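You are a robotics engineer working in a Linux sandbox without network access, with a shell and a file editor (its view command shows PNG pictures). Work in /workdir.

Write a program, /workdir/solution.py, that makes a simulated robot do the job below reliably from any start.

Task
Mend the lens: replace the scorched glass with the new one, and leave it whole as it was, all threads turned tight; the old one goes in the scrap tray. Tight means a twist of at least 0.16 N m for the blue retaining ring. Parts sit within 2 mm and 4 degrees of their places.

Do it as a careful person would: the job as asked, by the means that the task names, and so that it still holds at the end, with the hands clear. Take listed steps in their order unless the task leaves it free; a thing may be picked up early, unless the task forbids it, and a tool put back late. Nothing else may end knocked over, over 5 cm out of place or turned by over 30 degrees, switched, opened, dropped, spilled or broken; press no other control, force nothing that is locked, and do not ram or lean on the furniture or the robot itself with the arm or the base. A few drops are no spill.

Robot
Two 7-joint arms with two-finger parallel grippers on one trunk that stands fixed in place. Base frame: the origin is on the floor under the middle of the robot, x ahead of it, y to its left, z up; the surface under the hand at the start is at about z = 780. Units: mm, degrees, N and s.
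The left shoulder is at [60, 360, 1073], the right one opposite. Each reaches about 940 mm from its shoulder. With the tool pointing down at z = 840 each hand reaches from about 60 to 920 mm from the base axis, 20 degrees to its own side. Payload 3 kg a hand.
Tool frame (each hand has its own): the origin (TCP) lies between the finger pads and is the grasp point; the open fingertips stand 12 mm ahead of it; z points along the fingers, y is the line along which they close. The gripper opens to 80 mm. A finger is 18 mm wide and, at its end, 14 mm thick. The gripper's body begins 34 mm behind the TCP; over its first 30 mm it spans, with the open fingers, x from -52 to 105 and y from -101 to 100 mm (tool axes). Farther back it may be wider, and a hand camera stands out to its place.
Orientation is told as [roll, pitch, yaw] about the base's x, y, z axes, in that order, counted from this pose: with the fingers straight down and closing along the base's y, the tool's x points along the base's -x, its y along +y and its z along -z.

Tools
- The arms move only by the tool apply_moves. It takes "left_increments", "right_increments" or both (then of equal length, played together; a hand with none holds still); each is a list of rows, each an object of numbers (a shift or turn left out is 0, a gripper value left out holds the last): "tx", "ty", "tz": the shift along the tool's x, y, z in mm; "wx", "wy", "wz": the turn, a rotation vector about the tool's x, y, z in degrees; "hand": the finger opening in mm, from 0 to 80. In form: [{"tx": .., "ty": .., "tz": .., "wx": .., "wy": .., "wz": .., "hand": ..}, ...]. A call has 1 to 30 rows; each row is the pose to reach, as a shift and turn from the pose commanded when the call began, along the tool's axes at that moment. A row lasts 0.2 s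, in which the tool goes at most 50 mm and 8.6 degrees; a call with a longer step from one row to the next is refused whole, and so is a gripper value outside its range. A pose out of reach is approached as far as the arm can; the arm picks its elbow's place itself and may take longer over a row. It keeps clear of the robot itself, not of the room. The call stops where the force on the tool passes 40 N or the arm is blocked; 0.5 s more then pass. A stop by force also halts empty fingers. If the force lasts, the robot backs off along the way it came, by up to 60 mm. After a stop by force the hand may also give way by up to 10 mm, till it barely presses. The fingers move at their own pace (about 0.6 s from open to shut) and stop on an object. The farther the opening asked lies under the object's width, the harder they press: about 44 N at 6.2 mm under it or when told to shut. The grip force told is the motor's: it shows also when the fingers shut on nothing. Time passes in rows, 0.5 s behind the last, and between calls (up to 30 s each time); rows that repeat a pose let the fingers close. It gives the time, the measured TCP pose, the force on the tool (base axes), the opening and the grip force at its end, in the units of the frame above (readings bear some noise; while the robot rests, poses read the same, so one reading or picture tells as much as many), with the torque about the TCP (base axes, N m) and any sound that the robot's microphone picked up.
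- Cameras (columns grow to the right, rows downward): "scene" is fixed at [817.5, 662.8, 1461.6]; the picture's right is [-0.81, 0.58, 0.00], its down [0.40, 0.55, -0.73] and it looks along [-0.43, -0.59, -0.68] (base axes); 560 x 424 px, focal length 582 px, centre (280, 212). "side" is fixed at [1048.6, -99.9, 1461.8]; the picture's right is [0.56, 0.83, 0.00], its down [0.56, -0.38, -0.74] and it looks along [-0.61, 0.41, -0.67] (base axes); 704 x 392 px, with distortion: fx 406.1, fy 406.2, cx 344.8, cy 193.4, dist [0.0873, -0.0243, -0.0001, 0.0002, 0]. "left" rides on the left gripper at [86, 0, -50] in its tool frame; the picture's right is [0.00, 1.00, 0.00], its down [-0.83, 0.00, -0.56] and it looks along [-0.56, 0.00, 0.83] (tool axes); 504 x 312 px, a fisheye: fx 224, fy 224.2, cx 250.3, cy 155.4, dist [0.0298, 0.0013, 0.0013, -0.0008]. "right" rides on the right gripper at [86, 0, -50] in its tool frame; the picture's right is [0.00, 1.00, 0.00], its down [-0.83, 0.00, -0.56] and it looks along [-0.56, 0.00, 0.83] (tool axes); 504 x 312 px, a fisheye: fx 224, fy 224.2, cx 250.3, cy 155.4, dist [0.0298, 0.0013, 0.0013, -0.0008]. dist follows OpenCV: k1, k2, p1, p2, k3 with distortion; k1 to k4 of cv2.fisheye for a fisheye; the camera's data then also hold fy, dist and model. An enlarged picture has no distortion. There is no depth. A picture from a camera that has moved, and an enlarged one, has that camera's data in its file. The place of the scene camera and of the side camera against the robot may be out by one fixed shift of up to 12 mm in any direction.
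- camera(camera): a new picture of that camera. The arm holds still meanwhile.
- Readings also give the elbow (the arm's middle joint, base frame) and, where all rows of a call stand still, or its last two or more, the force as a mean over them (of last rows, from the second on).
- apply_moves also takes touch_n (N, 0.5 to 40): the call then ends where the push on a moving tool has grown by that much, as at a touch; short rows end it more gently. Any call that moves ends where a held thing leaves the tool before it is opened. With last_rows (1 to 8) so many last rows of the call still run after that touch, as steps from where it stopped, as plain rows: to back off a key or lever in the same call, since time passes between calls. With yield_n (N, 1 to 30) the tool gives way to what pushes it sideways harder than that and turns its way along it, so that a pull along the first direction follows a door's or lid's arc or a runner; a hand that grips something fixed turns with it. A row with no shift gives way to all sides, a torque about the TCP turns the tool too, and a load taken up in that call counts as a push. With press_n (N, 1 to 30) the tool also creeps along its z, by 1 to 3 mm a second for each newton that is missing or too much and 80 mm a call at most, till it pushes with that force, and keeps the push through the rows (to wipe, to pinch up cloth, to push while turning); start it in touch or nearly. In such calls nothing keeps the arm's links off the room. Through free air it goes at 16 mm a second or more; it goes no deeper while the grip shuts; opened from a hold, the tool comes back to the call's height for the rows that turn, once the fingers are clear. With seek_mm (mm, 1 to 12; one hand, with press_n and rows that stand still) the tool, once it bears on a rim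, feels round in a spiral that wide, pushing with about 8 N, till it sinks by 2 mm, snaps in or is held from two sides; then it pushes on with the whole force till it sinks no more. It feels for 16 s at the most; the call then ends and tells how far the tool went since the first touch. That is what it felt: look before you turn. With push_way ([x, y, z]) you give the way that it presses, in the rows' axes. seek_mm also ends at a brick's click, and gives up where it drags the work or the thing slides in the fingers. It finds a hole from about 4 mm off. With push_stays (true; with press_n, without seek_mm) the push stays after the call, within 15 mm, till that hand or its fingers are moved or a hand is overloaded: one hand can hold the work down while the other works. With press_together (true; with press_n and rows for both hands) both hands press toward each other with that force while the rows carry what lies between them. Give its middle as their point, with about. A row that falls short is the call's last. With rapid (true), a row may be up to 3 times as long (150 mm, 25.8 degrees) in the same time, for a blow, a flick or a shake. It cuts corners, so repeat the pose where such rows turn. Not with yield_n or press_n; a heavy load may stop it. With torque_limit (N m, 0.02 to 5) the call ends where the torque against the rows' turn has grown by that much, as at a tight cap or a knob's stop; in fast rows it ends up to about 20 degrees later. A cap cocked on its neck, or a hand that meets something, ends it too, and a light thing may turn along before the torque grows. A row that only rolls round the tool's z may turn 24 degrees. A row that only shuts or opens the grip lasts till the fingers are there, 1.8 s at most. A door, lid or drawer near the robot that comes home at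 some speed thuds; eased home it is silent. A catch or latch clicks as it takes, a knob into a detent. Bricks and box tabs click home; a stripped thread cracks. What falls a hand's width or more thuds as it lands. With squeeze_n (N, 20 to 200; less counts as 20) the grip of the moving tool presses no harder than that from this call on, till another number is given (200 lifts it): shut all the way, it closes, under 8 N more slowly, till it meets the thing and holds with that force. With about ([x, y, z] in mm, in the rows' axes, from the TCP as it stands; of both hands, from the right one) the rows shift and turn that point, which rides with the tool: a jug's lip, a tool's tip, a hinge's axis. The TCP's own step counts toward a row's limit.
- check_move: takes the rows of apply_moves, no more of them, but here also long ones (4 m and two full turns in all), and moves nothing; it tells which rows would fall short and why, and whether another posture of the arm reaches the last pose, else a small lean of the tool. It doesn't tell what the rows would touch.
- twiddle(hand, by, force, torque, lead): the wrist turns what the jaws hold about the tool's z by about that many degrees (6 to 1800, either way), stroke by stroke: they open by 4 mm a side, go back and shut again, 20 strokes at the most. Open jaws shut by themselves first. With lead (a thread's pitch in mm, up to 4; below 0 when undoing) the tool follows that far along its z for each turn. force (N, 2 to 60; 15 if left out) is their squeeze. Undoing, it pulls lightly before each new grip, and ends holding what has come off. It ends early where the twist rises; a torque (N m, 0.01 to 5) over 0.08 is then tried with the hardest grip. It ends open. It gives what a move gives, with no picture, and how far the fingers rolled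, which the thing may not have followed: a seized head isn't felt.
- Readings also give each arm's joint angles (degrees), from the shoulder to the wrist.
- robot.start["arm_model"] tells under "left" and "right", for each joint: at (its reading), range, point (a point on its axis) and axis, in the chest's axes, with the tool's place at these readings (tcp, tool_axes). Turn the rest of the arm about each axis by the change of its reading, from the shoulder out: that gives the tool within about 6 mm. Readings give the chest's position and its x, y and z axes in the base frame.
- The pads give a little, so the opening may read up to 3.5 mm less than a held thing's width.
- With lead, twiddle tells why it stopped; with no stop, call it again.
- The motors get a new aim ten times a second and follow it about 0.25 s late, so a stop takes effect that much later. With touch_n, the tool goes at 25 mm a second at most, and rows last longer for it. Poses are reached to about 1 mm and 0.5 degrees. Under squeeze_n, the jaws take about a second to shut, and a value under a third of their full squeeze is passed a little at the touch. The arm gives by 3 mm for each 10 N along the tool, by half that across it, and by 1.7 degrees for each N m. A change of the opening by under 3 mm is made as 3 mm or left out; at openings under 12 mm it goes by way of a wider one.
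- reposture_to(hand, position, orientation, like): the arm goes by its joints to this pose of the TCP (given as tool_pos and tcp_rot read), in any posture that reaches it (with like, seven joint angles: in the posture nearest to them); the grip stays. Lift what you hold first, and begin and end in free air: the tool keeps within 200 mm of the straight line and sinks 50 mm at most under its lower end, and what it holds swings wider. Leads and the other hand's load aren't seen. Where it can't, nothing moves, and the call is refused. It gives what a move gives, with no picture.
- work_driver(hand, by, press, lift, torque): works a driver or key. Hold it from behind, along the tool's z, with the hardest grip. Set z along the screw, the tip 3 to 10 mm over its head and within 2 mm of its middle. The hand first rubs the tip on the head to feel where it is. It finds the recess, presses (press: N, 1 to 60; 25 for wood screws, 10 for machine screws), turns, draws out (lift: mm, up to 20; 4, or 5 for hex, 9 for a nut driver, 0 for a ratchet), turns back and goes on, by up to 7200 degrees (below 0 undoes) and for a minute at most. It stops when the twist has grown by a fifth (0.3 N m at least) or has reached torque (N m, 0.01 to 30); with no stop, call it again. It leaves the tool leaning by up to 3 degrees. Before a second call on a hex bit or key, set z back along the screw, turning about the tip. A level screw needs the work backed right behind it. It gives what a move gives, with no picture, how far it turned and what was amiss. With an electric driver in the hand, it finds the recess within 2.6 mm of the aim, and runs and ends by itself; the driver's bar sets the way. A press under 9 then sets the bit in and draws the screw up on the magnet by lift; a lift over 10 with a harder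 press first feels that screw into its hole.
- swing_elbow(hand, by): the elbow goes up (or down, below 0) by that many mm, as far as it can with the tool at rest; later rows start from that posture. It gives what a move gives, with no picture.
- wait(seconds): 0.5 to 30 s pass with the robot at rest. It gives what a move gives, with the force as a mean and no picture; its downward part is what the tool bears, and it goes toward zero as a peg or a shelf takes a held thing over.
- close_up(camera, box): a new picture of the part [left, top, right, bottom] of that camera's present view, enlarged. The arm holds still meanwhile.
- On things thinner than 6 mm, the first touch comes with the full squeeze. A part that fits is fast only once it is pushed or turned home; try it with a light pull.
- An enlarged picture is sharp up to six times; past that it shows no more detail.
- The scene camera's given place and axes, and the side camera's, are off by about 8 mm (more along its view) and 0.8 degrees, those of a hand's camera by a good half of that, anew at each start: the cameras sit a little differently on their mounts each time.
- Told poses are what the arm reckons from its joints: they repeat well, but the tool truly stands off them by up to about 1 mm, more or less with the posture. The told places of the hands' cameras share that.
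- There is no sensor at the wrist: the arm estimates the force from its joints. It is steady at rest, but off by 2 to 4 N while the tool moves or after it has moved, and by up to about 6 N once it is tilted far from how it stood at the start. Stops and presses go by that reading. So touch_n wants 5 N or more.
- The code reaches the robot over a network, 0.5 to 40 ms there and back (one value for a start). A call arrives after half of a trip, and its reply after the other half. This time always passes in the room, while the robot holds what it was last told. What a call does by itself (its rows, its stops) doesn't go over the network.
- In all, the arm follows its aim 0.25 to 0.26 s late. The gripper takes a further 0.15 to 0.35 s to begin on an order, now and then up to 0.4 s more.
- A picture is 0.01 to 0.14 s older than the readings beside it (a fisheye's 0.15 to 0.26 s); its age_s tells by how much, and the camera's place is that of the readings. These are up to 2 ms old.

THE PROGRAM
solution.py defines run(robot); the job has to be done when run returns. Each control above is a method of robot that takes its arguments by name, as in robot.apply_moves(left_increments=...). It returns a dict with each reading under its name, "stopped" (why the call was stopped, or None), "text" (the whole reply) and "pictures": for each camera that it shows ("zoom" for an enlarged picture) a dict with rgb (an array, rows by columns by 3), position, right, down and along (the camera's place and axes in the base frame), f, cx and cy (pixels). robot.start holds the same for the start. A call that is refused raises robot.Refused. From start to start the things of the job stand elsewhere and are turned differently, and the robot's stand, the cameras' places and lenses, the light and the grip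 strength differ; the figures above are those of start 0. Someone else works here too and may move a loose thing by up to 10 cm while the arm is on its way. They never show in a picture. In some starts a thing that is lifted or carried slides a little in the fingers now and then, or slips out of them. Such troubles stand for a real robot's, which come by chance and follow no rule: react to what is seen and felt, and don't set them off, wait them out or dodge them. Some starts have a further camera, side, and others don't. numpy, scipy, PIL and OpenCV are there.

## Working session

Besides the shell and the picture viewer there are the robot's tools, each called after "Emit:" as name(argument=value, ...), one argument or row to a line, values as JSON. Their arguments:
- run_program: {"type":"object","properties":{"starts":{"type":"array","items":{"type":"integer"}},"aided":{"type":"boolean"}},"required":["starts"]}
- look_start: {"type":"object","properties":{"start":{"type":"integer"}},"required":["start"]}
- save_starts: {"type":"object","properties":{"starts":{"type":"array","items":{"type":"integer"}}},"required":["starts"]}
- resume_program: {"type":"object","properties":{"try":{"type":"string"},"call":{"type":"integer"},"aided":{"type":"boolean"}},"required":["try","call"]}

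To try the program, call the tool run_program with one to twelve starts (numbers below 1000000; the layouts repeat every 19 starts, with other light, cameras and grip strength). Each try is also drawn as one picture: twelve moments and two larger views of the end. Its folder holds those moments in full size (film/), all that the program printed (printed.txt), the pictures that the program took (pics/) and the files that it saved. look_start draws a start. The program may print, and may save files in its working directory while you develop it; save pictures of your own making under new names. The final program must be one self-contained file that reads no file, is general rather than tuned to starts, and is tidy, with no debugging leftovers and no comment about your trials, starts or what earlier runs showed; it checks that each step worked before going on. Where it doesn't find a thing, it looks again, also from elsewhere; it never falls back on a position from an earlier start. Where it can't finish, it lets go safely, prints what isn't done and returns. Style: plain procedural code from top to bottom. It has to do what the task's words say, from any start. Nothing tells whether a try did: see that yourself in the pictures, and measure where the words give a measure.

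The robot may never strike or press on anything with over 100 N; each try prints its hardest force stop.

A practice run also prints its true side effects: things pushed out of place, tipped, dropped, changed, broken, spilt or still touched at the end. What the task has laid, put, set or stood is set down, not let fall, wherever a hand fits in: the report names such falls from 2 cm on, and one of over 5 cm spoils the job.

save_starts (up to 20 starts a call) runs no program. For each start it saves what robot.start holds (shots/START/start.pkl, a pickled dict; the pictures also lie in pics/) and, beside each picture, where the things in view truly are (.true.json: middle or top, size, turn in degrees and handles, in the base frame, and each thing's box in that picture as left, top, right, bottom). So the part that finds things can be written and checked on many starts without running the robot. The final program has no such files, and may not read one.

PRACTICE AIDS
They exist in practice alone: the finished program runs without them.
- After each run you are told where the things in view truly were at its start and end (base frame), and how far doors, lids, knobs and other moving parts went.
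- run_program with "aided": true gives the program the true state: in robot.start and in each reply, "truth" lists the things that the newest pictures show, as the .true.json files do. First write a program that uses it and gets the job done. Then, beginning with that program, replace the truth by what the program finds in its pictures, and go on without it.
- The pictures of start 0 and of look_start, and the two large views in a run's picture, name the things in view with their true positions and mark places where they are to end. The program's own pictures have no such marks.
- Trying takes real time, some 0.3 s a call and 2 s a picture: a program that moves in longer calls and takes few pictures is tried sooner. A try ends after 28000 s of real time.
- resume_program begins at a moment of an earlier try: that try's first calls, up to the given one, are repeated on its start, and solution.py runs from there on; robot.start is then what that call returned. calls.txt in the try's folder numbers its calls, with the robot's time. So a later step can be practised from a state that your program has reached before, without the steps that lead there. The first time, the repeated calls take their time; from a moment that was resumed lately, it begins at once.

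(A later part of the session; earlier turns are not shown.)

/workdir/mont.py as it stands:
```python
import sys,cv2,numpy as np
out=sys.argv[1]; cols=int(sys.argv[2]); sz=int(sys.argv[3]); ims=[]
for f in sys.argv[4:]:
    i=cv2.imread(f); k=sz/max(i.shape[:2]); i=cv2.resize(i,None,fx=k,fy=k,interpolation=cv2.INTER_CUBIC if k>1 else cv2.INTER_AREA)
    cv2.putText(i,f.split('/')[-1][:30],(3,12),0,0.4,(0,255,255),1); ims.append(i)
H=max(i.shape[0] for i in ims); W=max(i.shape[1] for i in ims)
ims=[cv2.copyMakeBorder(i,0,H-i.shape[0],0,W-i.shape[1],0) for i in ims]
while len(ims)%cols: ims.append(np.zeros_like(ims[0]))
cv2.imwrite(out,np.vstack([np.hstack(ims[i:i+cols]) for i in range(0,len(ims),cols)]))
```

View /workdir/runs/042_start209/film.png

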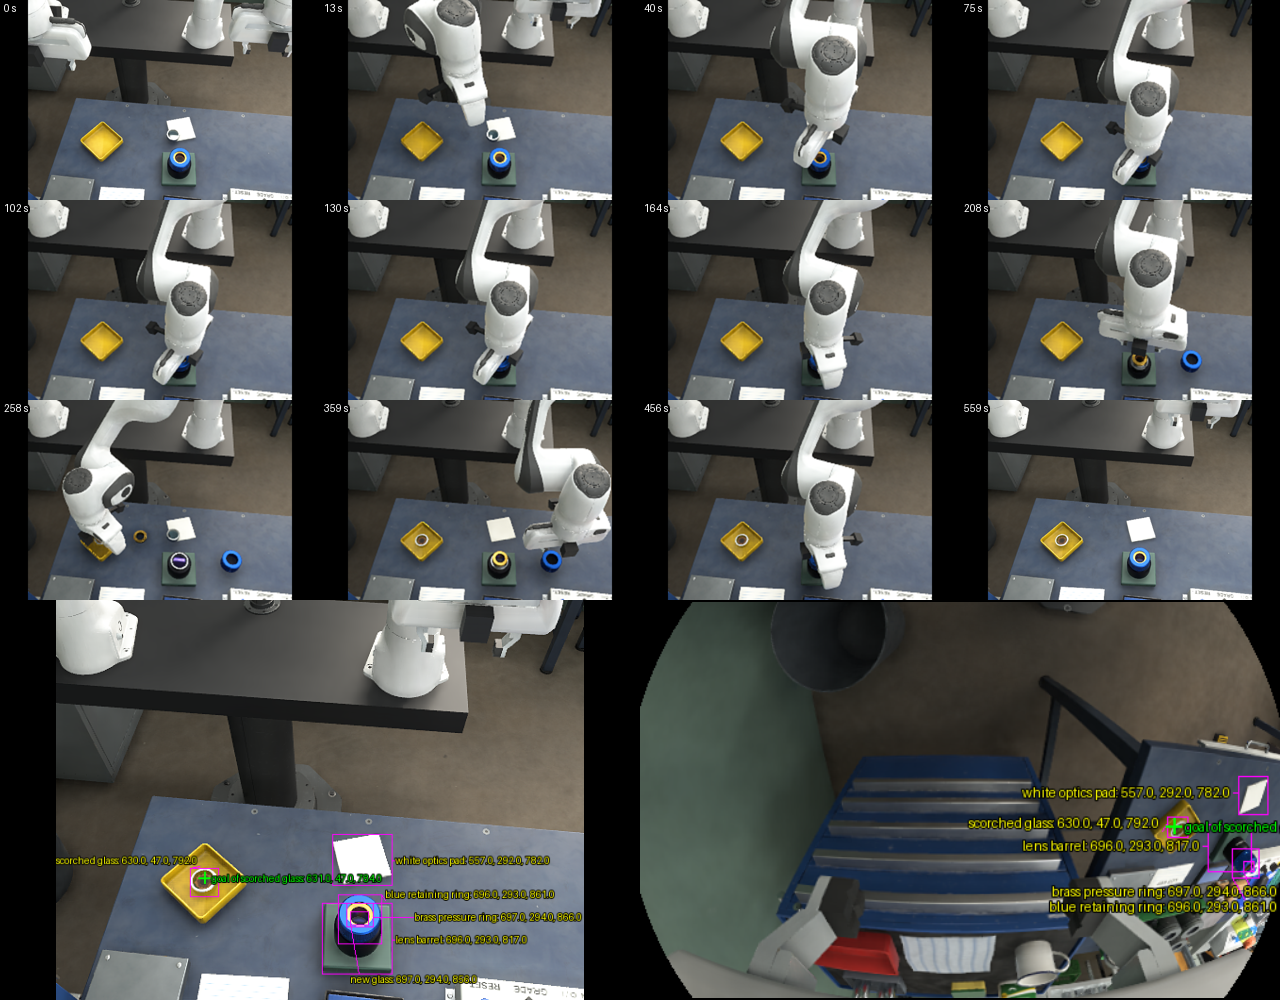

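Emit:
run_program(
  starts=[212,213,214,215,216,217,218,219,220,221,222,223],
)

```text
start 212: the program ran to its end; ended at 559 s after 301 calls; force stops 0; side effects: none; picture: runs/043_start212/film.png
truly, at the start (base frame, mm): lens barrel middle [771.0, 82.0, 817.0], turned -100.0 degrees; new glass middle [771.0, 298.0, 791.0], turned 102.0 degrees; brass pressure ring middle [771.0, 82.0, 866.0], turned -100.0 degrees; blue retaining ring middle [771.0, 82.0, 861.0], turned -100.0 degrees; scorched glass middle [771.0, 82.0, 856.0], turned -100.0 degrees; lens scrap top [710.0, -70.0, 784.0], turned -90.0 degrees; scrap tray middle [710.0, -70.0, 792.0], turned -90.0 degrees; white optics pad middle [781.0, 247.0, 782.0], turned -113.0 degrees
truly, at the end (base frame, mm): lens barrel middle [771.0, 82.0, 817.0], turned -100.0 degrees; new glass middle [770.0, 82.0, 856.0], turned 161.0 degrees; brass pressure ring middle [770.0, 82.0, 866.0], turned -129.0 degrees; blue retaining ring middle [771.0, 82.0, 861.0], turned -118.0 degrees; scorched glass middle [709.0, -70.0, 792.0], turned -106.0 degrees; lens scrap top [710.0, -70.0, 784.0], turned -90.0 degrees
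truly, parts that move: keyboard drawer slides from 0 (shut) to 240 (open) mm: 0 at the start, 0 to 0 on the way, 0 at the end; blue reset button slides from 0 (shut) to 2 (open) mm: -0 at the start, -0 to -0 on the way, -0 at the end; gauge plunger slides from 0 (shut) to 10 (open) mm: -0 at the start, -0 to -0 on the way, -0 at the end; grade dial turns from -45 (shut) to 45 (open) degrees: -45 at the start, -45 to -45 on the way, -45 at the end; extractor switch turns from -40 (shut) to 40 (open) degrees: 40 at the start, 40 to 40 on the way, 40 at the end; gauge needle turns from 0 (shut) to 342 (open) degrees: -0 at the start, -0 to -0 on the way, -0 at the end
The blue ring is tightened to 0.40 N m.
The lens is mended, and the scorched glass is in the scrap tray.

start 213: the program ran to its end; ended at 789 s after 412 calls; force stops 0; side effects: none; picture: runs/043_start213/film.png
truly, at the start (base frame, mm): lens barrel middle [771.0, -51.0, 817.0], turned -89.0 degrees; new glass middle [624.0, 71.0, 791.0], turned -125.0 degrees; brass pressure ring middle [771.0, -51.0, 866.0], turned -89.0 degrees; blue retaining ring middle [771.0, -51.0, 861.0], turned -89.0 degrees; scorched glass middle [771.0, -51.0, 856.0], turned -89.0 degrees; lens scrap top [660.0, -170.0, 784.0], turned -90.0 degrees; white optics pad middle [665.0, 115.0, 782.0], turned -90.0 degrees; scrap tray middle [660.0, -170.0, 792.0], turned -90.0 degrees; blue reset button middle [888.0, 319.0, 826.0], slid to -0.0 (shut 0.0, open 2.0); grade dial middle [885.0, 378.0, 834.0], turned to -45.0 degrees (shut -45.0, open 45.0); extractor switch middle [885.0, 442.0, 834.0], turned to 40.0 degrees (shut -40.0, open 40.0); keyboard drawer middle [708.0, 280.0, 650.0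], slid to 0.0 (shut 0.0, open 240.0); ink pad middle [950.0, 160.0, 788.0], turned -90.0 degrees
truly, at the end (base frame, mm): lens barrel middle [771.0, -51.0, 817.0], turned -89.0 degrees; new glass middle [771.0, -52.0, 856.0], turned -142.0 degrees; brass pressure ring middle [772.0, -52.0, 866.0], turned -88.0 degrees; blue retaining ring middle [771.0, -51.0, 861.0], turned -34.0 degrees; scorched glass middle [661.0, -167.0, 792.0], turned -90.0 degrees; lens scrap top [660.0, -167.0, 784.0], turned -91.0 degrees
truly, parts that move: blue reset button slides from 0 (shut) to 2 (open) mm: -0 at the start, -0 to -0 on the way, -0 at the end; grade dial turns from -45 (shut) to 45 (open) degrees: -45 at the start, -45 to -45 on the way, -45 at the end; extractor switch turns from -40 (shut) to 40 (open) degrees: 40 at the start, 40 to 40 on the way, 40 at the end; keyboard drawer slides from 0 (shut) to 240 (open) mm: 0 at the start, 0 to 0 on the way, 0 at the end; gauge plunger slides from 0 (shut) to 10 (open) mm: -0 at the start, -0 to -0 on the way, -0 at the end; gauge needle turns from 0 (shut) to 342 (open) degrees: -0 at the start, -0 to -0 on the way, -0 at the end
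The blue ring is tightened to 0.38 N m.
The lens is mended, and the scorched glass is in the scrap tray.

start 214: the program ran to its end; ended at 611 s after 332 calls; force stops 0; side effects: none; picture: runs/043_start214/film.png
truly, at the start (base frame, mm): lens barrel middle [654.0, 57.0, 817.0], turned -95.0 degrees; new glass middle [547.0, 70.0, 788.0], turned 138.0 degrees; brass pressure ring middle [654.0, 57.0, 866.0], turned -95.0 degrees; blue retaining ring middle [654.0, 57.0, 861.0], turned -95.0 degrees; scorched glass middle [654.0, 57.0, 856.0], turned -95.0 degrees; lens scrap top [610.0, -120.0, 784.0], turned -90.0 degrees; scrap tray middle [610.0, -120.0, 792.0], turned -90.0 degrees; white optics pad middle [615.0, 165.0, 782.0], turned -90.0 degrees; blue reset button middle [838.0, 369.0, 826.0], slid to -0.0 (shut 0.0, open 2.0); grade dial middle [835.0, 428.0, 834.0], turned to -45.0 degrees (shut -45.0, open 45.0); extractor switch middle [835.0, 492.0, 834.0], turned to 40.0 degrees (shut -40.0, open 40.0); enamel mug middle [960.0, -320.0, 910.0], turned 110.0 degrees
truly, at the end (base frame, mm): lens barrel middle [654.0, 57.0, 817.0], turned -95.0 degrees; new glass middle [655.0, 56.0, 856.0], turned 117.0 degrees; brass pressure ring middle [655.0, 56.0, 866.0], turned -96.0 degrees; blue retaining ring middle [654.0, 57.0, 861.0], turned -39.0 degrees; scorched glass middle [610.0, -120.0, 792.0], turned -102.0 degrees; lens scrap top [610.0, -120.0, 784.0], turned -90.0 degrees; white optics pad middle [615.0, 165.0, 782.0], turned -90.0 degrees
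truly, parts that move: blue reset button slides from 0 (shut) to 2 (open) mm: -0 at the start, -0 to -0 on the way, -0 at the end; grade dial turns from -45 (shut) to 45 (open) degrees: -45 at the start, -45 to -45 on the way, -45 at the end; extractor switch turns from -40 (shut) to 40 (open) degrees: 40 at the start, 40 to 40 on the way, 40 at the end; keyboard drawer slides from 0 (shut) to 240 (open) mm: 0 at the start, 0 to 0 on the way, 0 at the end; gauge plunger slides from 0 (shut) to 10 (open) mm: -0 at the start, -0 to -0 on the way, -0 at the end; bench scale tare button slides from 0 (shut) to 2 (open) mm: -0 at the start, -0 to -0 on the way, -0 at the end; gauge needle turns from 0 (shut) to 342 (open) degrees: -0 at the start, -0 to -0 on the way, -0 at the end
The blue ring is tightened to 0.52 N m.
The lens is mended, and the scorched glass is in the scrap tray.

start 215: the program ran to its end; ended at 579 s after 305 calls; force stops 0; side effects: none; picture: runs/043_start215/film.png
truly, at the start (base frame, mm): lens barrel middle [737.0, -37.0, 817.0], turned -86.0 degrees; new glass middle [652.0, 247.0, 788.0], turned -88.0 degrees; brass pressure ring middle [737.0, -37.0, 866.0], turned -86.0 degrees; blue retaining ring middle [737.0, -37.0, 861.0], turned -86.0 degrees; scorched glass middle [737.0, -37.0, 856.0], turned -86.0 degrees; lens scrap top [685.0, 82.0, 784.0], turned 2.0 degrees; white optics pad middle [715.0, 215.0, 782.0], turned -90.0 degrees; scrap tray middle [685.0, 82.0, 792.0], turned 2.0 degrees
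truly, at the end (base frame, mm): lens barrel middle [737.0, -37.0, 817.0], turned -86.0 degrees; new glass middle [737.0, -38.0, 856.0], turned -112.0 degrees; brass pressure ring middle [738.0, -38.0, 866.0], turned -85.0 degrees; blue retaining ring middle [737.0, -37.0, 861.0], turned -132.0 degrees; scorched glass middle [686.0, 81.0, 792.0], turned -152.0 degrees; lens scrap top [685.0, 82.0, 784.0], turned 2.0 degrees
truly, parts that move: gauge plunger slides from 0 (shut) to 10 (open) mm: -0 at the start, -0 to -0 on the way, -0 at the end; blue reset button slides from 0 (shut) to 2 (open) mm: -0 at the start, -0 to -0 on the way, -0 at the end; grade dial turns from -45 (shut) to 45 (open) degrees: -45 at the start, -45 to -45 on the way, -45 at the end; keyboard drawer slides from 0 (shut) to 240 (open) mm: 0 at the start, 0 to 0 on the way, 0 at the end; extractor switch turns from -40 (shut) to 40 (open) degrees: 40 at the start, 40 to 40 on the way, 40 at the end; gauge needle turns from 0 (shut) to 342 (open) degrees: -0 at the start, -0 to -0 on the way, -0 at the end
The blue ring is tightened to 0.37 N m.
The lens is mended, and the scorched glass is in the scrap tray.

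start 216: the program ran to its end; ended at 557 s after 300 calls; force stops 0; side effects: none; picture: runs/043_start216/film.png
truly, at the start (base frame, mm): lens barrel middle [636.0, 223.0, 817.0], turned -105.0 degrees; new glass middle [509.0, 263.0, 792.0], turned -153.0 degrees; brass pressure ring middle [636.0, 223.0, 866.0], turned -105.0 degrees; blue retaining ring middle [636.0, 223.0, 861.0], turned -105.0 degrees; scorched glass middle [636.0, 223.0, 856.0], turned -105.0 degrees; lens scrap top [616.0, 48.0, 784.0], turned -62.0 degrees; scrap tray middle [616.0, 48.0, 792.0], turned -62.0 degrees; white lot card middle [755.0, 140.0, 781.0], turned -87.0 degrees; white optics pad middle [501.0, 214.0, 782.0], turned -85.0 degrees; enamel mug middle [860.0, -220.0, 910.0], turned 110.0 degrees; dark piston middle [953.0, 118.0, 822.0], turned 60.0 degrees; blue reset button middle [738.0, 469.0, 826.0], slid to -0.0 (shut 0.0, open 2.0); grade dial middle [735.0, 528.0, 834.0], turned to -45.0 degrees (shut -45.0, open 45.0)
truly, at the end (base frame, mm): lens barrel middle [636.0, 223.0, 817.0], turned -105.0 degrees; new glass middle [637.0, 223.0, 856.0], turned -178.0 degrees; brass pressure ring middle [637.0, 223.0, 866.0], turned -105.0 degrees; blue retaining ring middle [636.0, 223.0, 861.0], turned -134.0 degrees; scorched glass middle [615.0, 48.0, 792.0], turned -117.0 degrees; lens scrap top [616.0, 48.0, 784.0], turned -62.0 degrees; white optics pad middle [501.0, 214.0, 782.0], turned -85.0 degrees; blue reset button middle [738.0, 469.0, 826.0], slid to -0.0 (shut 0.0, open 2.0); grade dial middle [735.0, 528.0, 834.0], turned to -45.0 degrees (shut -45.0, open 45.0)
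truly, parts that move: blue reset button slides from 0 (shut) to 2 (open) mm: -0 at the start, -0 to -0 on the way, -0 at the end; grade dial turns from -45 (shut) to 45 (open) degrees: -45 at the start, -45 to -45 on the way, -45 at the end; keyboard drawer slides from 0 (shut) to 240 (open) mm: 0 at the start, 0 to 0 on the way, 0 at the end; extractor switch turns from -40 (shut) to 40 (open) degrees: 40 at the start, 40 to 40 on the way, 40 at the end; bench scale tare button slides from 0 (shut) to 2 (open) mm: -0 at the start, -0 to -0 on the way, -0 at the end; gauge plunger slides from 0 (shut) to 10 (open) mm: -0 at the start, -0 to -0 on the way, -0 at the end; gauge needle turns from 0 (shut) to 342 (open) degrees: -0 at the start, -0 to -0 on the way, -0 at the end
The blue ring is tightened to 0.29 N m.
The lens is mended, and the scorched glass is in the scrap tray.

start 217: the program ran to its end; ended at 552 s after 284 calls; force stops 0; side effects: none; picture: runs/043_start217/film.png
truly, at the start (base frame, mm): lens barrel middle [777.0, 145.0, 817.0], turned -91.0 degrees; new glass middle [595.0, 223.0, 788.0], turned 21.0 degrees; brass pressure ring middle [777.0, 145.0, 866.0], turned -91.0 degrees; blue retaining ring middle [777.0, 145.0, 861.0], turned -91.0 degrees; scorched glass middle [777.0, 145.0, 856.0], turned -91.0 degrees; lens scrap top [646.0, 112.0, 784.0], turned -102.0 degrees; white optics pad middle [665.0, 265.0, 782.0], turned -90.0 degrees
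truly, at the end (base frame, mm): lens barrel middle [778.0, 145.0, 817.0], turned -91.0 degrees; new glass middle [779.0, 145.0, 856.0], turned -1.0 degrees; brass pressure ring middle [779.0, 145.0, 866.0], turned -112.0 degrees; blue retaining ring middle [778.0, 145.0, 861.0], turned -1.0 degrees; scorched glass middle [647.0, 110.0, 792.0], turned -94.0 degrees; lens scrap top [646.0, 112.0, 784.0], turned -103.0 degrees; white optics pad middle [665.0, 265.0, 782.0], turned -90.0 degrees
truly, parts that move: keyboard drawer slides from 0 (shut) to 240 (open) mm: 0 at the start, 0 to 0 on the way, 0 at the end; gauge plunger slides from 0 (shut) to 10 (open) mm: -0 at the start, -0 to -0 on the way, -0 at the end; blue reset button slides from 0 (shut) to 2 (open) mm: -0 at the start, -0 to -0 on the way, -0 at the end; grade dial turns from -45 (shut) to 45 (open) degrees: -45 at the start, -45 to -45 on the way, -45 at the end; extractor switch turns from -40 (shut) to 40 (open) degrees: 40 at the start, 40 to 40 on the way, 40 at the end; gauge needle turns from 0 (shut) to 342 (open) degrees: -0 at the start, -0 to -0 on the way, -0 at the end
The blue ring is tightened to 0.30 N m.
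The lens is mended, and the scorched glass is in the scrap tray.

start 218: the program ran to its end; ended at 703 s after 365 calls; force stops 0; side effects: none; picture: runs/043_start218/film.png
truly, at the start (base frame, mm): lens barrel middle [714.0, 153.0, 817.0], turned -92.0 degrees; new glass middle [816.0, 185.0, 788.0], turned 80.0 degrees; brass pressure ring middle [714.0, 153.0, 866.0], turned -92.0 degrees; blue retaining ring middle [714.0, 153.0, 861.0], turned -91.0 degrees; scorched glass middle [714.0, 153.0, 856.0], turned -92.0 degrees; lens scrap top [710.0, -20.0, 784.0], turned -90.0 degrees; white optics pad middle [715.0, 265.0, 782.0], turned -90.0 degrees; scrap tray middle [710.0, -20.0, 792.0], turned -90.0 degrees
truly, at the end (base frame, mm): lens barrel middle [714.0, 153.0, 817.0], turned -91.0 degrees; new glass middle [715.0, 153.0, 856.0], turned -151.0 degrees; brass pressure ring middle [715.0, 153.0, 866.0], turned -32.0 degrees; blue retaining ring middle [714.0, 153.0, 861.0], turned 126.0 degrees; scorched glass middle [710.0, -20.0, 792.0], turned -150.0 degrees; lens scrap top [710.0, -20.0, 784.0], turned -90.0 degrees
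truly, parts that move: keyboard drawer slides from 0 (shut) to 240 (open) mm: 0 at the start, 0 to 0 on the way, 0 at the end; gauge plunger slides from 0 (shut) to 10 (open) mm: -0 at the start, -0 to -0 on the way, -0 at the end; blue reset button slides from 0 (shut) to 2 (open) mm: -0 at the start, -0 to -0 on the way, -0 at the end; grade dial turns from -45 (shut) to 45 (open) degrees: -45 at the start, -45 to -45 on the way, -45 at the end; extractor switch turns from -40 (shut) to 40 (open) degrees: 40 at the start, 40 to 40 on the way, 40 at the end; bench scale tare button slides from 0 (shut) to 2 (open) mm: -0 at the start, -0 to -0 on the way, -0 at the end
The blue ring is tightened to 0.53 N m.
The lens is mended, and the scorched glass is in the scrap tray.

start 219: the program ran to its end; ended at 561 s after 296 calls; force stops 0; side effects: none; picture: runs/043_start219/film.png
truly, at the start (base frame, mm): lens barrel middle [799.0, 88.0, 817.0], turned -79.0 degrees; new glass middle [684.0, 131.0, 788.0], turned -156.0 degrees; brass pressure ring middle [799.0, 88.0, 866.0], turned -79.0 degrees; blue retaining ring middle [799.0, 88.0, 861.0], turned -79.0 degrees; scorched glass middle [799.0, 88.0, 856.0], turned -79.0 degrees; lens scrap top [710.0, -70.0, 784.0], turned -90.0 degrees; white optics pad middle [715.0, 215.0, 782.0], turned -90.0 degrees; scrap tray middle [710.0, -70.0, 792.0], turned -90.0 degrees
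truly, at the end (base frame, mm): lens barrel middle [799.0, 88.0, 817.0], turned -79.0 degrees; new glass middle [799.0, 87.0, 856.0], turned -127.0 degrees; brass pressure ring middle [799.0, 87.0, 866.0], turned -139.0 degrees; blue retaining ring middle [799.0, 88.0, 861.0], turned -128.0 degrees; scorched glass middle [709.0, -72.0, 792.0], turned -92.0 degrees; lens scrap top [710.0, -70.0, 784.0], turned -90.0 degrees
truly, parts that move: keyboard drawer slides from 0 (shut) to 240 (open) mm: 0 at the start, 0 to 0 on the way, 0 at the end; gauge plunger slides from 0 (shut) to 10 (open) mm: -0 at the start, -0 to -0 on the way, -0 at the end; blue reset button slides from 0 (shut) to 2 (open) mm: -0 at the start, -0 to -0 on the way, -0 at the end; grade dial turns from -45 (shut) to 45 (open) degrees: -45 at the start, -45 to -45 on the way, -45 at the end; extractor switch turns from -40 (shut) to 40 (open) degrees: 40 at the start, 40 to 40 on the way, 40 at the end; bench scale tare button slides from 0 (shut) to 2 (open) mm: -0 at the start, -0 to -0 on the way, -0 at the end; gauge needle turns from 0 (shut) to 342 (open) degrees: -0 at the start, -0 to -0 on the way, -0 at the end
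The blue ring is tightened to 0.86 N m.
The lens is mended, and the scorched glass is in the scrap tray.

start 220: the program ran to its end; ended at 589 s after 325 calls; force stops 0; side effects: none; picture: runs/043_start220/film.png
truly, at the start (base frame, mm): lens barrel middle [675.0, 32.0, 817.0], turned -77.0 degrees; new glass middle [731.0, 174.0, 788.0], turned -45.0 degrees; brass pressure ring middle [675.0, 32.0, 866.0], turned -77.0 degrees; blue retaining ring middle [675.0, 32.0, 861.0], turned -77.0 degrees; scorched glass middle [675.0, 32.0, 856.0], turned -77.0 degrees; lens scrap top [610.0, -120.0, 784.0], turned -90.0 degrees; white optics pad middle [615.0, 165.0, 782.0], turned -90.0 degrees; scrap tray middle [610.0, -120.0, 792.0], turned -90.0 degrees; blue reset button middle [838.0, 369.0, 826.0], slid to -0.0 (shut 0.0, open 2.0); grade dial middle [835.0, 428.0, 834.0], turned to -45.0 degrees (shut -45.0, open 45.0); ink pad middle [900.0, 210.0, 788.0], turned -90.0 degrees; extractor switch middle [835.0, 492.0, 834.0], turned to 40.0 degrees (shut -40.0, open 40.0); rubber stamp middle [930.0, 309.0, 819.0], turned -90.0 degrees; enamel mug middle [960.0, -320.0, 910.0], turned 110.0 degrees; white lot card middle [855.0, 40.0, 781.0], turned -87.0 degrees
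truly, at the end (base frame, mm): lens barrel middle [675.0, 32.0, 817.0], turned -77.0 degrees; new glass middle [674.0, 32.0, 856.0], turned 54.0 degrees; brass pressure ring middle [675.0, 32.0, 866.0], turned -103.0 degrees; blue retaining ring middle [675.0, 32.0, 861.0], turned -114.0 degrees; scorched glass middle [609.0, -121.0, 792.0], turned -81.0 degrees; lens scrap top [610.0, -120.0, 784.0], turned -90.0 degrees; white optics pad middle [615.0, 165.0, 782.0], turned -90.0 degrees
truly, parts that move: blue reset button slides from 0 (shut) to 2 (open) mm: -0 at the start, -0 to -0 on the way, -0 at the end; grade dial turns from -45 (shut) to 45 (open) degrees: -45 at the start, -45 to -45 on the way, -45 at the end; extractor switch turns from -40 (shut) to 40 (open) degrees: 40 at the start, 40 to 40 on the way, 40 at the end; keyboard drawer slides from 0 (shut) to 240 (open) mm: 0 at the start, 0 to 0 on the way, 0 at the end; gauge plunger slides from 0 (shut) to 10 (open) mm: -0 at the start, -0 to -0 on the way, -0 at the end; bench scale tare button slides from 0 (shut) to 2 (open) mm: -0 at the start, -0 to -0 on the way, -0 at the end; gauge needle turns from 0 (shut) to 342 (open) degrees: -0 at the start, -0 to -0 on the way, -0 at the end
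The blue ring is tightened to 0.63 N m.
The lens is mended, and the scorched glass is in the scrap tray.

start 221: the program ran to its end; ended at 558 s after 292 calls; force stops 0; side effects: none; picture: runs/043_start221/film.png
truly, at the start (base frame, mm): lens barrel middle [674.0, 33.0, 817.0], turned -128.0 degrees; new glass middle [679.0, 266.0, 788.0], turned 163.0 degrees; brass pressure ring middle [674.0, 33.0, 866.0], turned -128.0 degrees; blue retaining ring middle [674.0, 33.0, 861.0], turned -128.0 degrees; scorched glass middle [674.0, 33.0, 856.0], turned -128.0 degrees; lens scrap top [610.0, -120.0, 784.0], turned -90.0 degrees; scrap tray middle [610.0, -120.0, 792.0], turned -90.0 degrees; white optics pad middle [615.0, 165.0, 782.0], turned -90.0 degrees; blue reset button middle [838.0, 369.0, 826.0], slid to -0.0 (shut 0.0, open 2.0); grade dial middle [835.0, 428.0, 834.0], turned to -45.0 degrees (shut -45.0, open 45.0); ink pad middle [900.0, 210.0, 788.0], turned -90.0 degrees; white lot card middle [855.0, 40.0, 781.0], turned -87.0 degrees; extractor switch middle [835.0, 492.0, 834.0], turned to 40.0 degrees (shut -40.0, open 40.0); rubber stamp middle [930.0, 309.0, 819.0], turned -90.0 degrees; enamel mug middle [960.0, -320.0, 910.0], turned 110.0 degrees; keyboard drawer middle [658.0, 330.0, 650.0], slid to 0.0 (shut 0.0, open 240.0)
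truly, at the end (base frame, mm): lens barrel middle [674.0, 33.0, 817.0], turned -128.0 degrees; new glass middle [673.0, 33.0, 856.0], turned 164.0 degrees; brass pressure ring middle [673.0, 32.0, 866.0], turned -148.0 degrees; blue retaining ring middle [674.0, 33.0, 861.0], turned 148.0 degrees; scorched glass middle [608.0, -122.0, 792.0], turned -132.0 degrees; lens scrap top [610.0, -120.0, 784.0], turned -90.0 degrees; white optics pad middle [615.0, 165.0, 782.0], turned -90.0 degrees
truly, parts that move: blue reset button slides from 0 (shut) to 2 (open) mm: -0 at the start, -0 to -0 on the way, -0 at the end; grade dial turns from -45 (shut) to 45 (open) degrees: -45 at the start, -45 to -45 on the way, -45 at the end; extractor switch turns from -40 (shut) to 40 (open) degrees: 40 at the start, 40 to 40 on the way, 40 at the end; keyboard drawer slides from 0 (shut) to 240 (open) mm: 0 at the start, 0 to 0 on the way, 0 at the end; gauge plunger slides from 0 (shut) to 10 (open) mm: -0 at the start, -0 to -0 on the way, -0 at the end; bench scale tare button slides from 0 (shut) to 2 (open) mm: -0 at the start, -0 to -0 on the way, -0 at the end
The blue ring is tightened to 0.71 N m.
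The lens is mended, and the scorched glass is in the scrap tray.

start 222: the program ran to its end; ended at 547 s after 286 calls; force stops 0; side effects: none; picture: runs/043_start222/film.png
truly, at the start (base frame, mm): lens barrel middle [646.0, -27.0, 817.0], turned -98.0 degrees; new glass middle [717.0, 87.0, 793.0], turned -152.0 degrees; brass pressure ring middle [646.0, -27.0, 866.0], turned -98.0 degrees; blue retaining ring middle [646.0, -27.0, 861.0], turned -98.0 degrees; scorched glass middle [646.0, -27.0, 856.0], turned -98.0 degrees; lens scrap top [660.0, -170.0, 784.0], turned -90.0 degrees; white optics pad middle [734.0, 120.0, 782.0], turned -91.0 degrees; scrap tray middle [660.0, -170.0, 792.0], turned -90.0 degrees; blue reset button middle [888.0, 319.0, 826.0], slid to -0.0 (shut 0.0, open 2.0); grade dial middle [885.0, 378.0, 834.0], turned to -45.0 degrees (shut -45.0, open 45.0); ink pad middle [950.0, 160.0, 788.0], turned -90.0 degrees
truly, at the end (base frame, mm): lens barrel middle [646.0, -28.0, 817.0], turned -98.0 degrees; new glass middle [645.0, -28.0, 856.0], turned -69.0 degrees; brass pressure ring middle [646.0, -28.0, 866.0], turned -148.0 degrees; blue retaining ring middle [646.0, -28.0, 861.0], turned -144.0 degrees; scorched glass middle [660.0, -174.0, 792.0], turned -65.0 degrees; lens scrap top [660.0, -170.0, 784.0], turned -90.0 degrees
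truly, parts that move: blue reset button slides from 0 (shut) to 2 (open) mm: -0 at the start, -0 to -0 on the way, -0 at the end; grade dial turns from -45 (shut) to 45 (open) degrees: -45 at the start, -45 to -45 on the way, -45 at the end; keyboard drawer slides from 0 (shut) to 240 (open) mm: 0 at the start, 0 to 0 on the way, 0 at the end; gauge plunger slides from 0 (shut) to 10 (open) mm: -0 at the start, -0 to -0 on the way, -0 at the end; extractor switch turns from -40 (shut) to 40 (open) degrees: 40 at the start, 40 to 40 on the way, 40 at the end; gauge needle turns from 0 (shut) to 342 (open) degrees: -0 at the start, -0 to -0 on the way, -0 at the end
The blue ring is tightened to 0.33 N m.
The lens is mended, and the scorched glass is in the scrap tray.

start 223: the program ran to its end; ended at 560 s after 285 calls; force stops 0; side effects: none; picture: runs/043_start223/film.png
truly, at the start (base frame, mm): lens barrel middle [713.0, 20.0, 817.0], turned -54.0 degrees; new glass middle [808.0, 182.0, 788.0], turned 150.0 degrees; brass pressure ring middle [713.0, 20.0, 866.0], turned -54.0 degrees; blue retaining ring middle [713.0, 20.0, 861.0], turned -54.0 degrees; scorched glass middle [713.0, 20.0, 856.0], turned -54.0 degrees; lens scrap top [660.0, -120.0, 784.0], turned -90.0 degrees; scrap tray middle [660.0, -120.0, 792.0], turned -90.0 degrees; white optics pad middle [665.0, 165.0, 782.0], turned -90.0 degrees; enamel mug middle [1010.0, -320.0, 910.0], turned 110.0 degrees
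truly, at the end (base frame, mm): lens barrel middle [713.0, 19.0, 817.0], turned -54.0 degrees; new glass middle [713.0, 19.0, 856.0], turned 136.0 degrees; brass pressure ring middle [714.0, 19.0, 866.0], turned -73.0 degrees; blue retaining ring middle [713.0, 19.0, 861.0], turned -121.0 degrees; scorched glass middle [659.0, -121.0, 792.0], turned -47.0 degrees; lens scrap top [660.0, -120.0, 784.0], turned -90.0 degrees
truly, parts that move: blue reset button slides from 0 (shut) to 2 (open) mm: -0 at the start, -0 to -0 on the way, -0 at the end; keyboard drawer slides from 0 (shut) to 240 (open) mm: 0 at the start, 0 to 0 on the way, 0 at the end; grade dial turns from -45 (shut) to 45 (open) degrees: -45 at the start, -45 to -45 on the way, -45 at the end; gauge plunger slides from 0 (shut) to 10 (open) mm: -0 at the start, -0 to -0 on the way, -0 at the end; extractor switch turns from -40 (shut) to 40 (open) degrees: 40 at the start, 40 to 40 on the way, 40 at the end; bench scale tare button slides from 0 (shut) to 2 (open) mm: -0 at the start, -0 to -0 on the way, -0 at the end; gauge needle turns from 0 (shut) to 342 (open) degrees: -0 at the start, -0 to -0 on the way, -0 at the end
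The blue ring is tightened to 0.30 N m.
The lens is mended, and the scorched glass is in the scrap tray.
```

View /workdir/runs/043_start213/film.png

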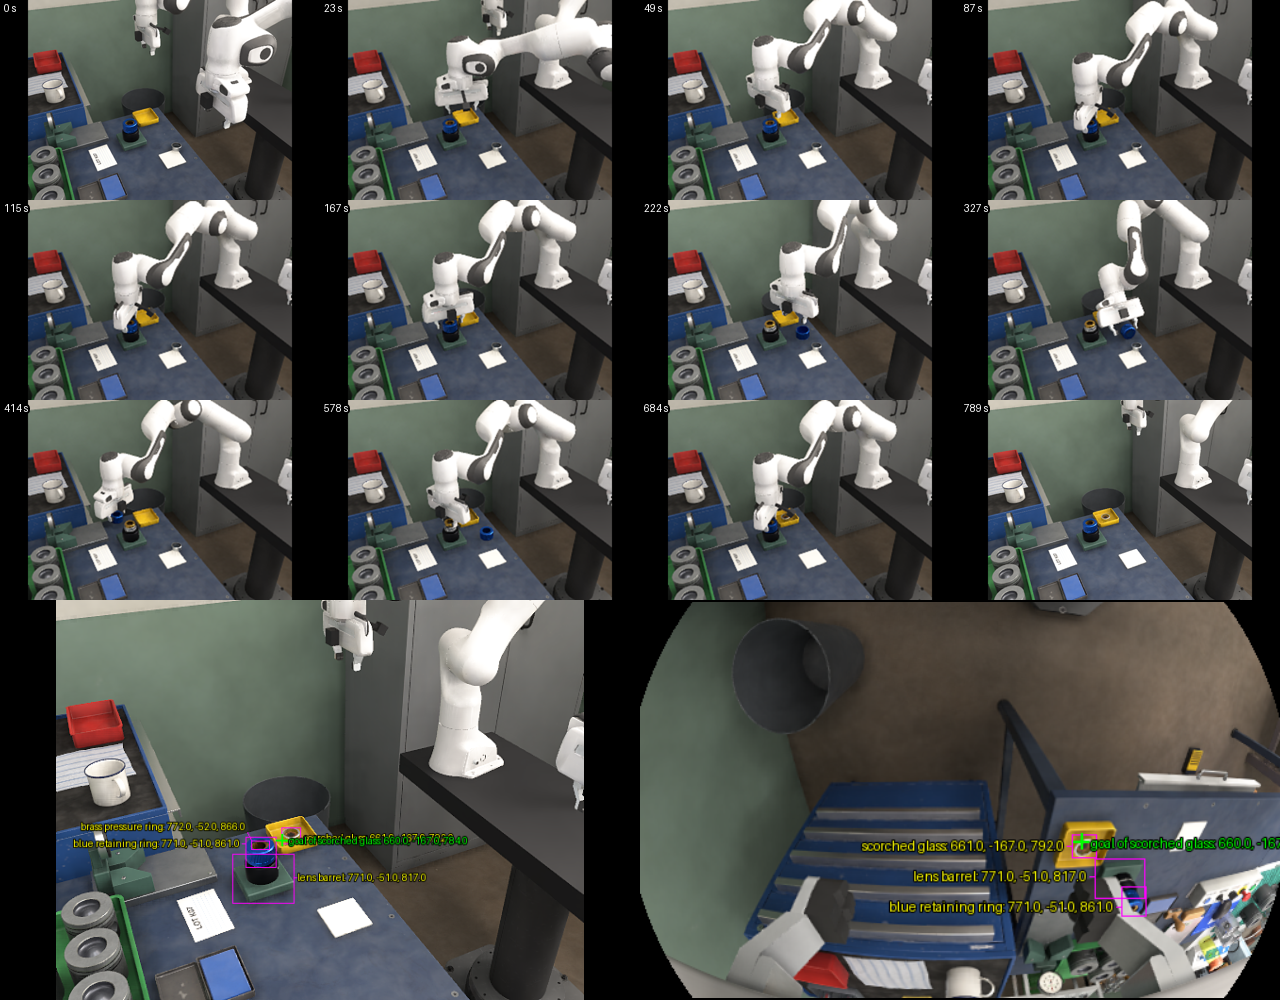

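View /workdir/runs/043_start218/film.png

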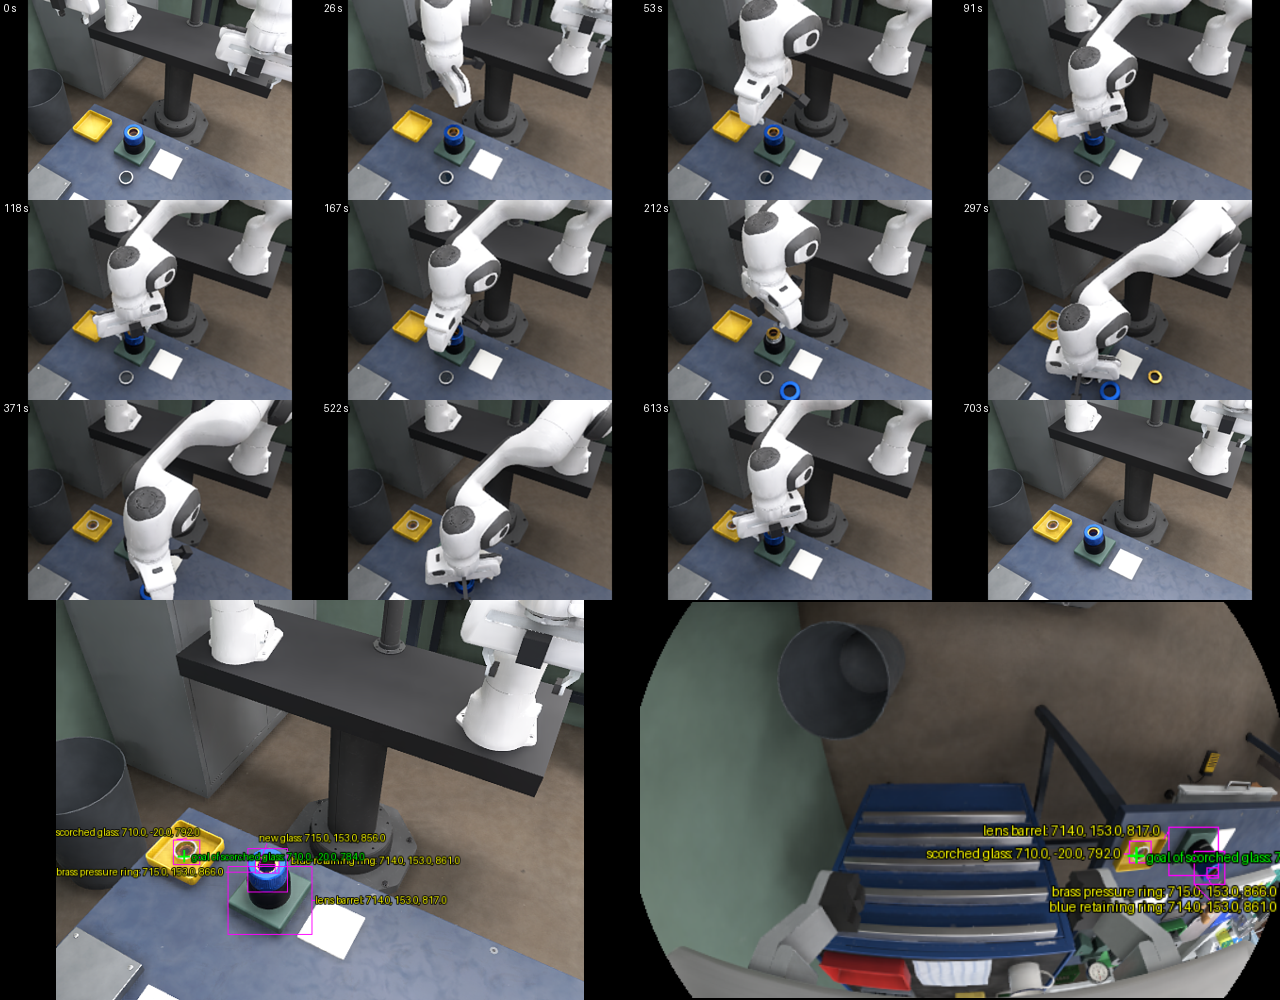

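```bash
cd /workdir; head -5 runs/043_start213/calls.txt; for s in 212 213 214 218 220; do echo "== $s"; awk '{printf "%s", substr($4,1,1)=="a"?".":(substr($4,1,3)=="cam"?"C":(substr($4,1,3)=="clo"?"z":substr($4,1,1)))}' runs/043_start$s/calls.txt; echo; ls runs/043_start$s/pics | grep -c png; done; ls runs/043_start213/pics | grep png | tr '\n' ' '
```

```text
1 0.1 s camera
2 0.2 s close_up
3 0.3 s camera
4 0.7 s close_up
5 1.3 s close_up
== 212
CzCzzzzzzC..z.z.z....z.zCz.z.z.z....z.z.C.C..z.z.z....z.z.C.C.C.C.z..z...z.............................................z......C.C.z..z...z..z......C.z..z...z..z.....Cz..z...zC..c.z...z....zz.......z...zC.....z...z....zz.....z...zC...z...z....zz......z..z...z........................................z..
79
== 213
CzCzzzzzzCC..z.z.z....z.z.C.C..z.z.z....z.z.C.C.C.C.z..z...z...............................................CzzC..Czz.z.....c.......c.......Czzz..z..........c.....c.......Cz.z..c.....c.......Cz.C.C...zC...z...z...z......C.C.z..z...z..z......C.z..z...z..z.....Cz..zCzzzzzz...zC..c.z...z....zz.......z...zC...z...z....zz.....z...zC...z...z....zz.......z..z...z....................................................z..
104
== 214
CzCzzzzzzC..z.z.z....z.z.C.C..z.z.z....z.z.C.C.C.C.z..z...z.............................................z......C.C.z..z...z..z.......C.z..z...z..z.....Cz...zCzzzzzz...zC...z...z....zz.....z...zC...z...z....zz.....z....zC...z...z....Cz...Cz..zC...z...z....zz......z..z...z..........................................................z..
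87
== 218
CzCzzzzzzC..z.z.z....z.z.C.C..z.z.z....z.z.C.C.C.C.z..z...z.............................................z......C.C.z..z...z..z......C.z..z...z..z......Cz...zCzzzzzz.zC...z...z.....zz.......z...zC...z...z....zz.....z...zC...z...z.....CzC..Cz.z....c.....c.......Cz.z..c.....c.......Cz...zC...z...z.....zz......z..z...z..............................................z..
94
== 220
CzCzzzzzzC..z.z.z....z.z.C.C..z.z.z....z.z.C.C.C.C.z..z...z.............................................z......C.C.z..z...z..z.......C.z..z...z..z.....Cz...z...zC...z...z....zz.......z...zC...z...z....zz.....z...zC...z...z....Cz..Cz..zC...z...z....zz......z..z...z..........................................................z..
80
000_left.png 000_right.png 000_scene.png 000_side.png 001_scene.png 002_zoom.png 003_scene.png 004_zoom.png 005_zoom.png 006_zoom.png 007_zoom.png 008_zoom.png 009_zoom.png 010_scene.png 011_side.png 015_zoom.png 017_zoom.png 020_zoom.png 026_zoom.png 028_zoom.png 031_left.png 033_left.png 037_zoom.png 040_zoom.png 042_zoom.png 048_zoom.png 051_zoom.png 053_right.png 056_right.png 058_right.png 060_right.png 063_zoom.png 067_zoom.png 071_zoom.png 133_right.png 134_zoom.png 135_zoom.png 137_right.png 140_right.png 141_zoom.png 142_zoom.png 144_zoom.png 170_right.png 171_zoom.png 172_zoom.png 173_zoom.png 176_zoom.png 204_right.png 205_zoom.png 207_zoom.png 226_right.png 227_zoom.png 229_right.png 232_right.png 236_zoom.png 237_right.png 241_zoom.png 245_zoom.png 250_zoom.png 257_right.png 260_right.png 262_zoom.png 265_zoom.png 269_zoom.png 272_zoom.png 280_right.png 282_zoom.png 285_zoom.png 289_zoom.png 292_zoom.png 299_right.png 300_zoom.png 303_zoom.png 304_right.png 305_zoom.png 306_zoom.png 307_zoom.png 308_zoom.png 309_zoom.png 310_zoom.png 314_zoom.png 315_right.png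 321_zoom.png 325_zoom.png 330_zoom.png 331_zoom.png 340_zoom.png 344_zoom.png 345_right.png 349_zoom.png 353_zoom.png 358_zoom.png 359_zoom.png 366_zoom.png 370_zoom.png 371_right.png 375_zoom.png 379_zoom.png 385_zoom.png 386_zoom.png 394_zoom.png 397_zoom.png 401_zoom.png 458_zoom.png 
```

```bash
cd /workdir && for s in 214 218 220; do ls runs/043_start$s/pics | grep png | tail -32 | tr '\n' ' '; echo; done
```

```text
200_zoom.png 201_left.png 205_zoom.png 209_zoom.png 215_zoom.png 216_zoom.png 222_zoom.png 227_zoom.png 228_left.png 232_zoom.png 236_zoom.png 242_zoom.png 243_zoom.png 249_zoom.png 255_zoom.png 256_left.png 260_zoom.png 264_zoom.png 270_left.png 271_zoom.png 275_left.png 276_zoom.png 279_zoom.png 280_left.png 285_zoom.png 289_zoom.png 294_zoom.png 295_zoom.png 303_zoom.png 306_zoom.png 310_zoom.png 375_zoom.png 
229_zoom.png 230_left.png 234_zoom.png 238_zoom.png 244_zoom.png 245_zoom.png 251_zoom.png 255_zoom.png 256_left.png 261_zoom.png 265_zoom.png 271_left.png 272_zoom.png 273_left.png 277_left.png 278_zoom.png 280_zoom.png 301_left.png 302_zoom.png 304_zoom.png 323_left.png 324_zoom.png 328_zoom.png 329_left.png 333_zoom.png 338_zoom.png 344_zoom.png 345_zoom.png 353_zoom.png 356_zoom.png 360_zoom.png 411_zoom.png 
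194_zoom.png 195_left.png 200_zoom.png 204_zoom.png 210_zoom.png 211_zoom.png 219_zoom.png 224_zoom.png 225_left.png 229_zoom.png 233_zoom.png 239_zoom.png 240_zoom.png 246_zoom.png 251_zoom.png 252_left.png 256_zoom.png 260_zoom.png 266_left.png 267_zoom.png 270_left.png 271_zoom.png 274_zoom.png 275_left.png 279_zoom.png 284_zoom.png 289_zoom.png 290_zoom.png 298_zoom.png 301_zoom.png 305_zoom.png 369_zoom.png 
```

```bash
cd /workdir && R=runs/043_start; python3 mont.py /tmp/a.png 4 400 ${R}213/pics/133_right.png ${R}213/pics/144_zoom.png ${R}213/pics/176_zoom.png ${R}213/pics/207_zoom.png ${R}214/pics/264_zoom.png ${R}214/pics/270_left.png ${R}218/pics/265_zoom.png ${R}218/pics/271_left.png ${R}218/pics/280_zoom.png ${R}218/pics/304_zoom.png ${R}220/pics/260_zoom.png ${R}220/pics/266_left.png
```

```text
(no output)
```

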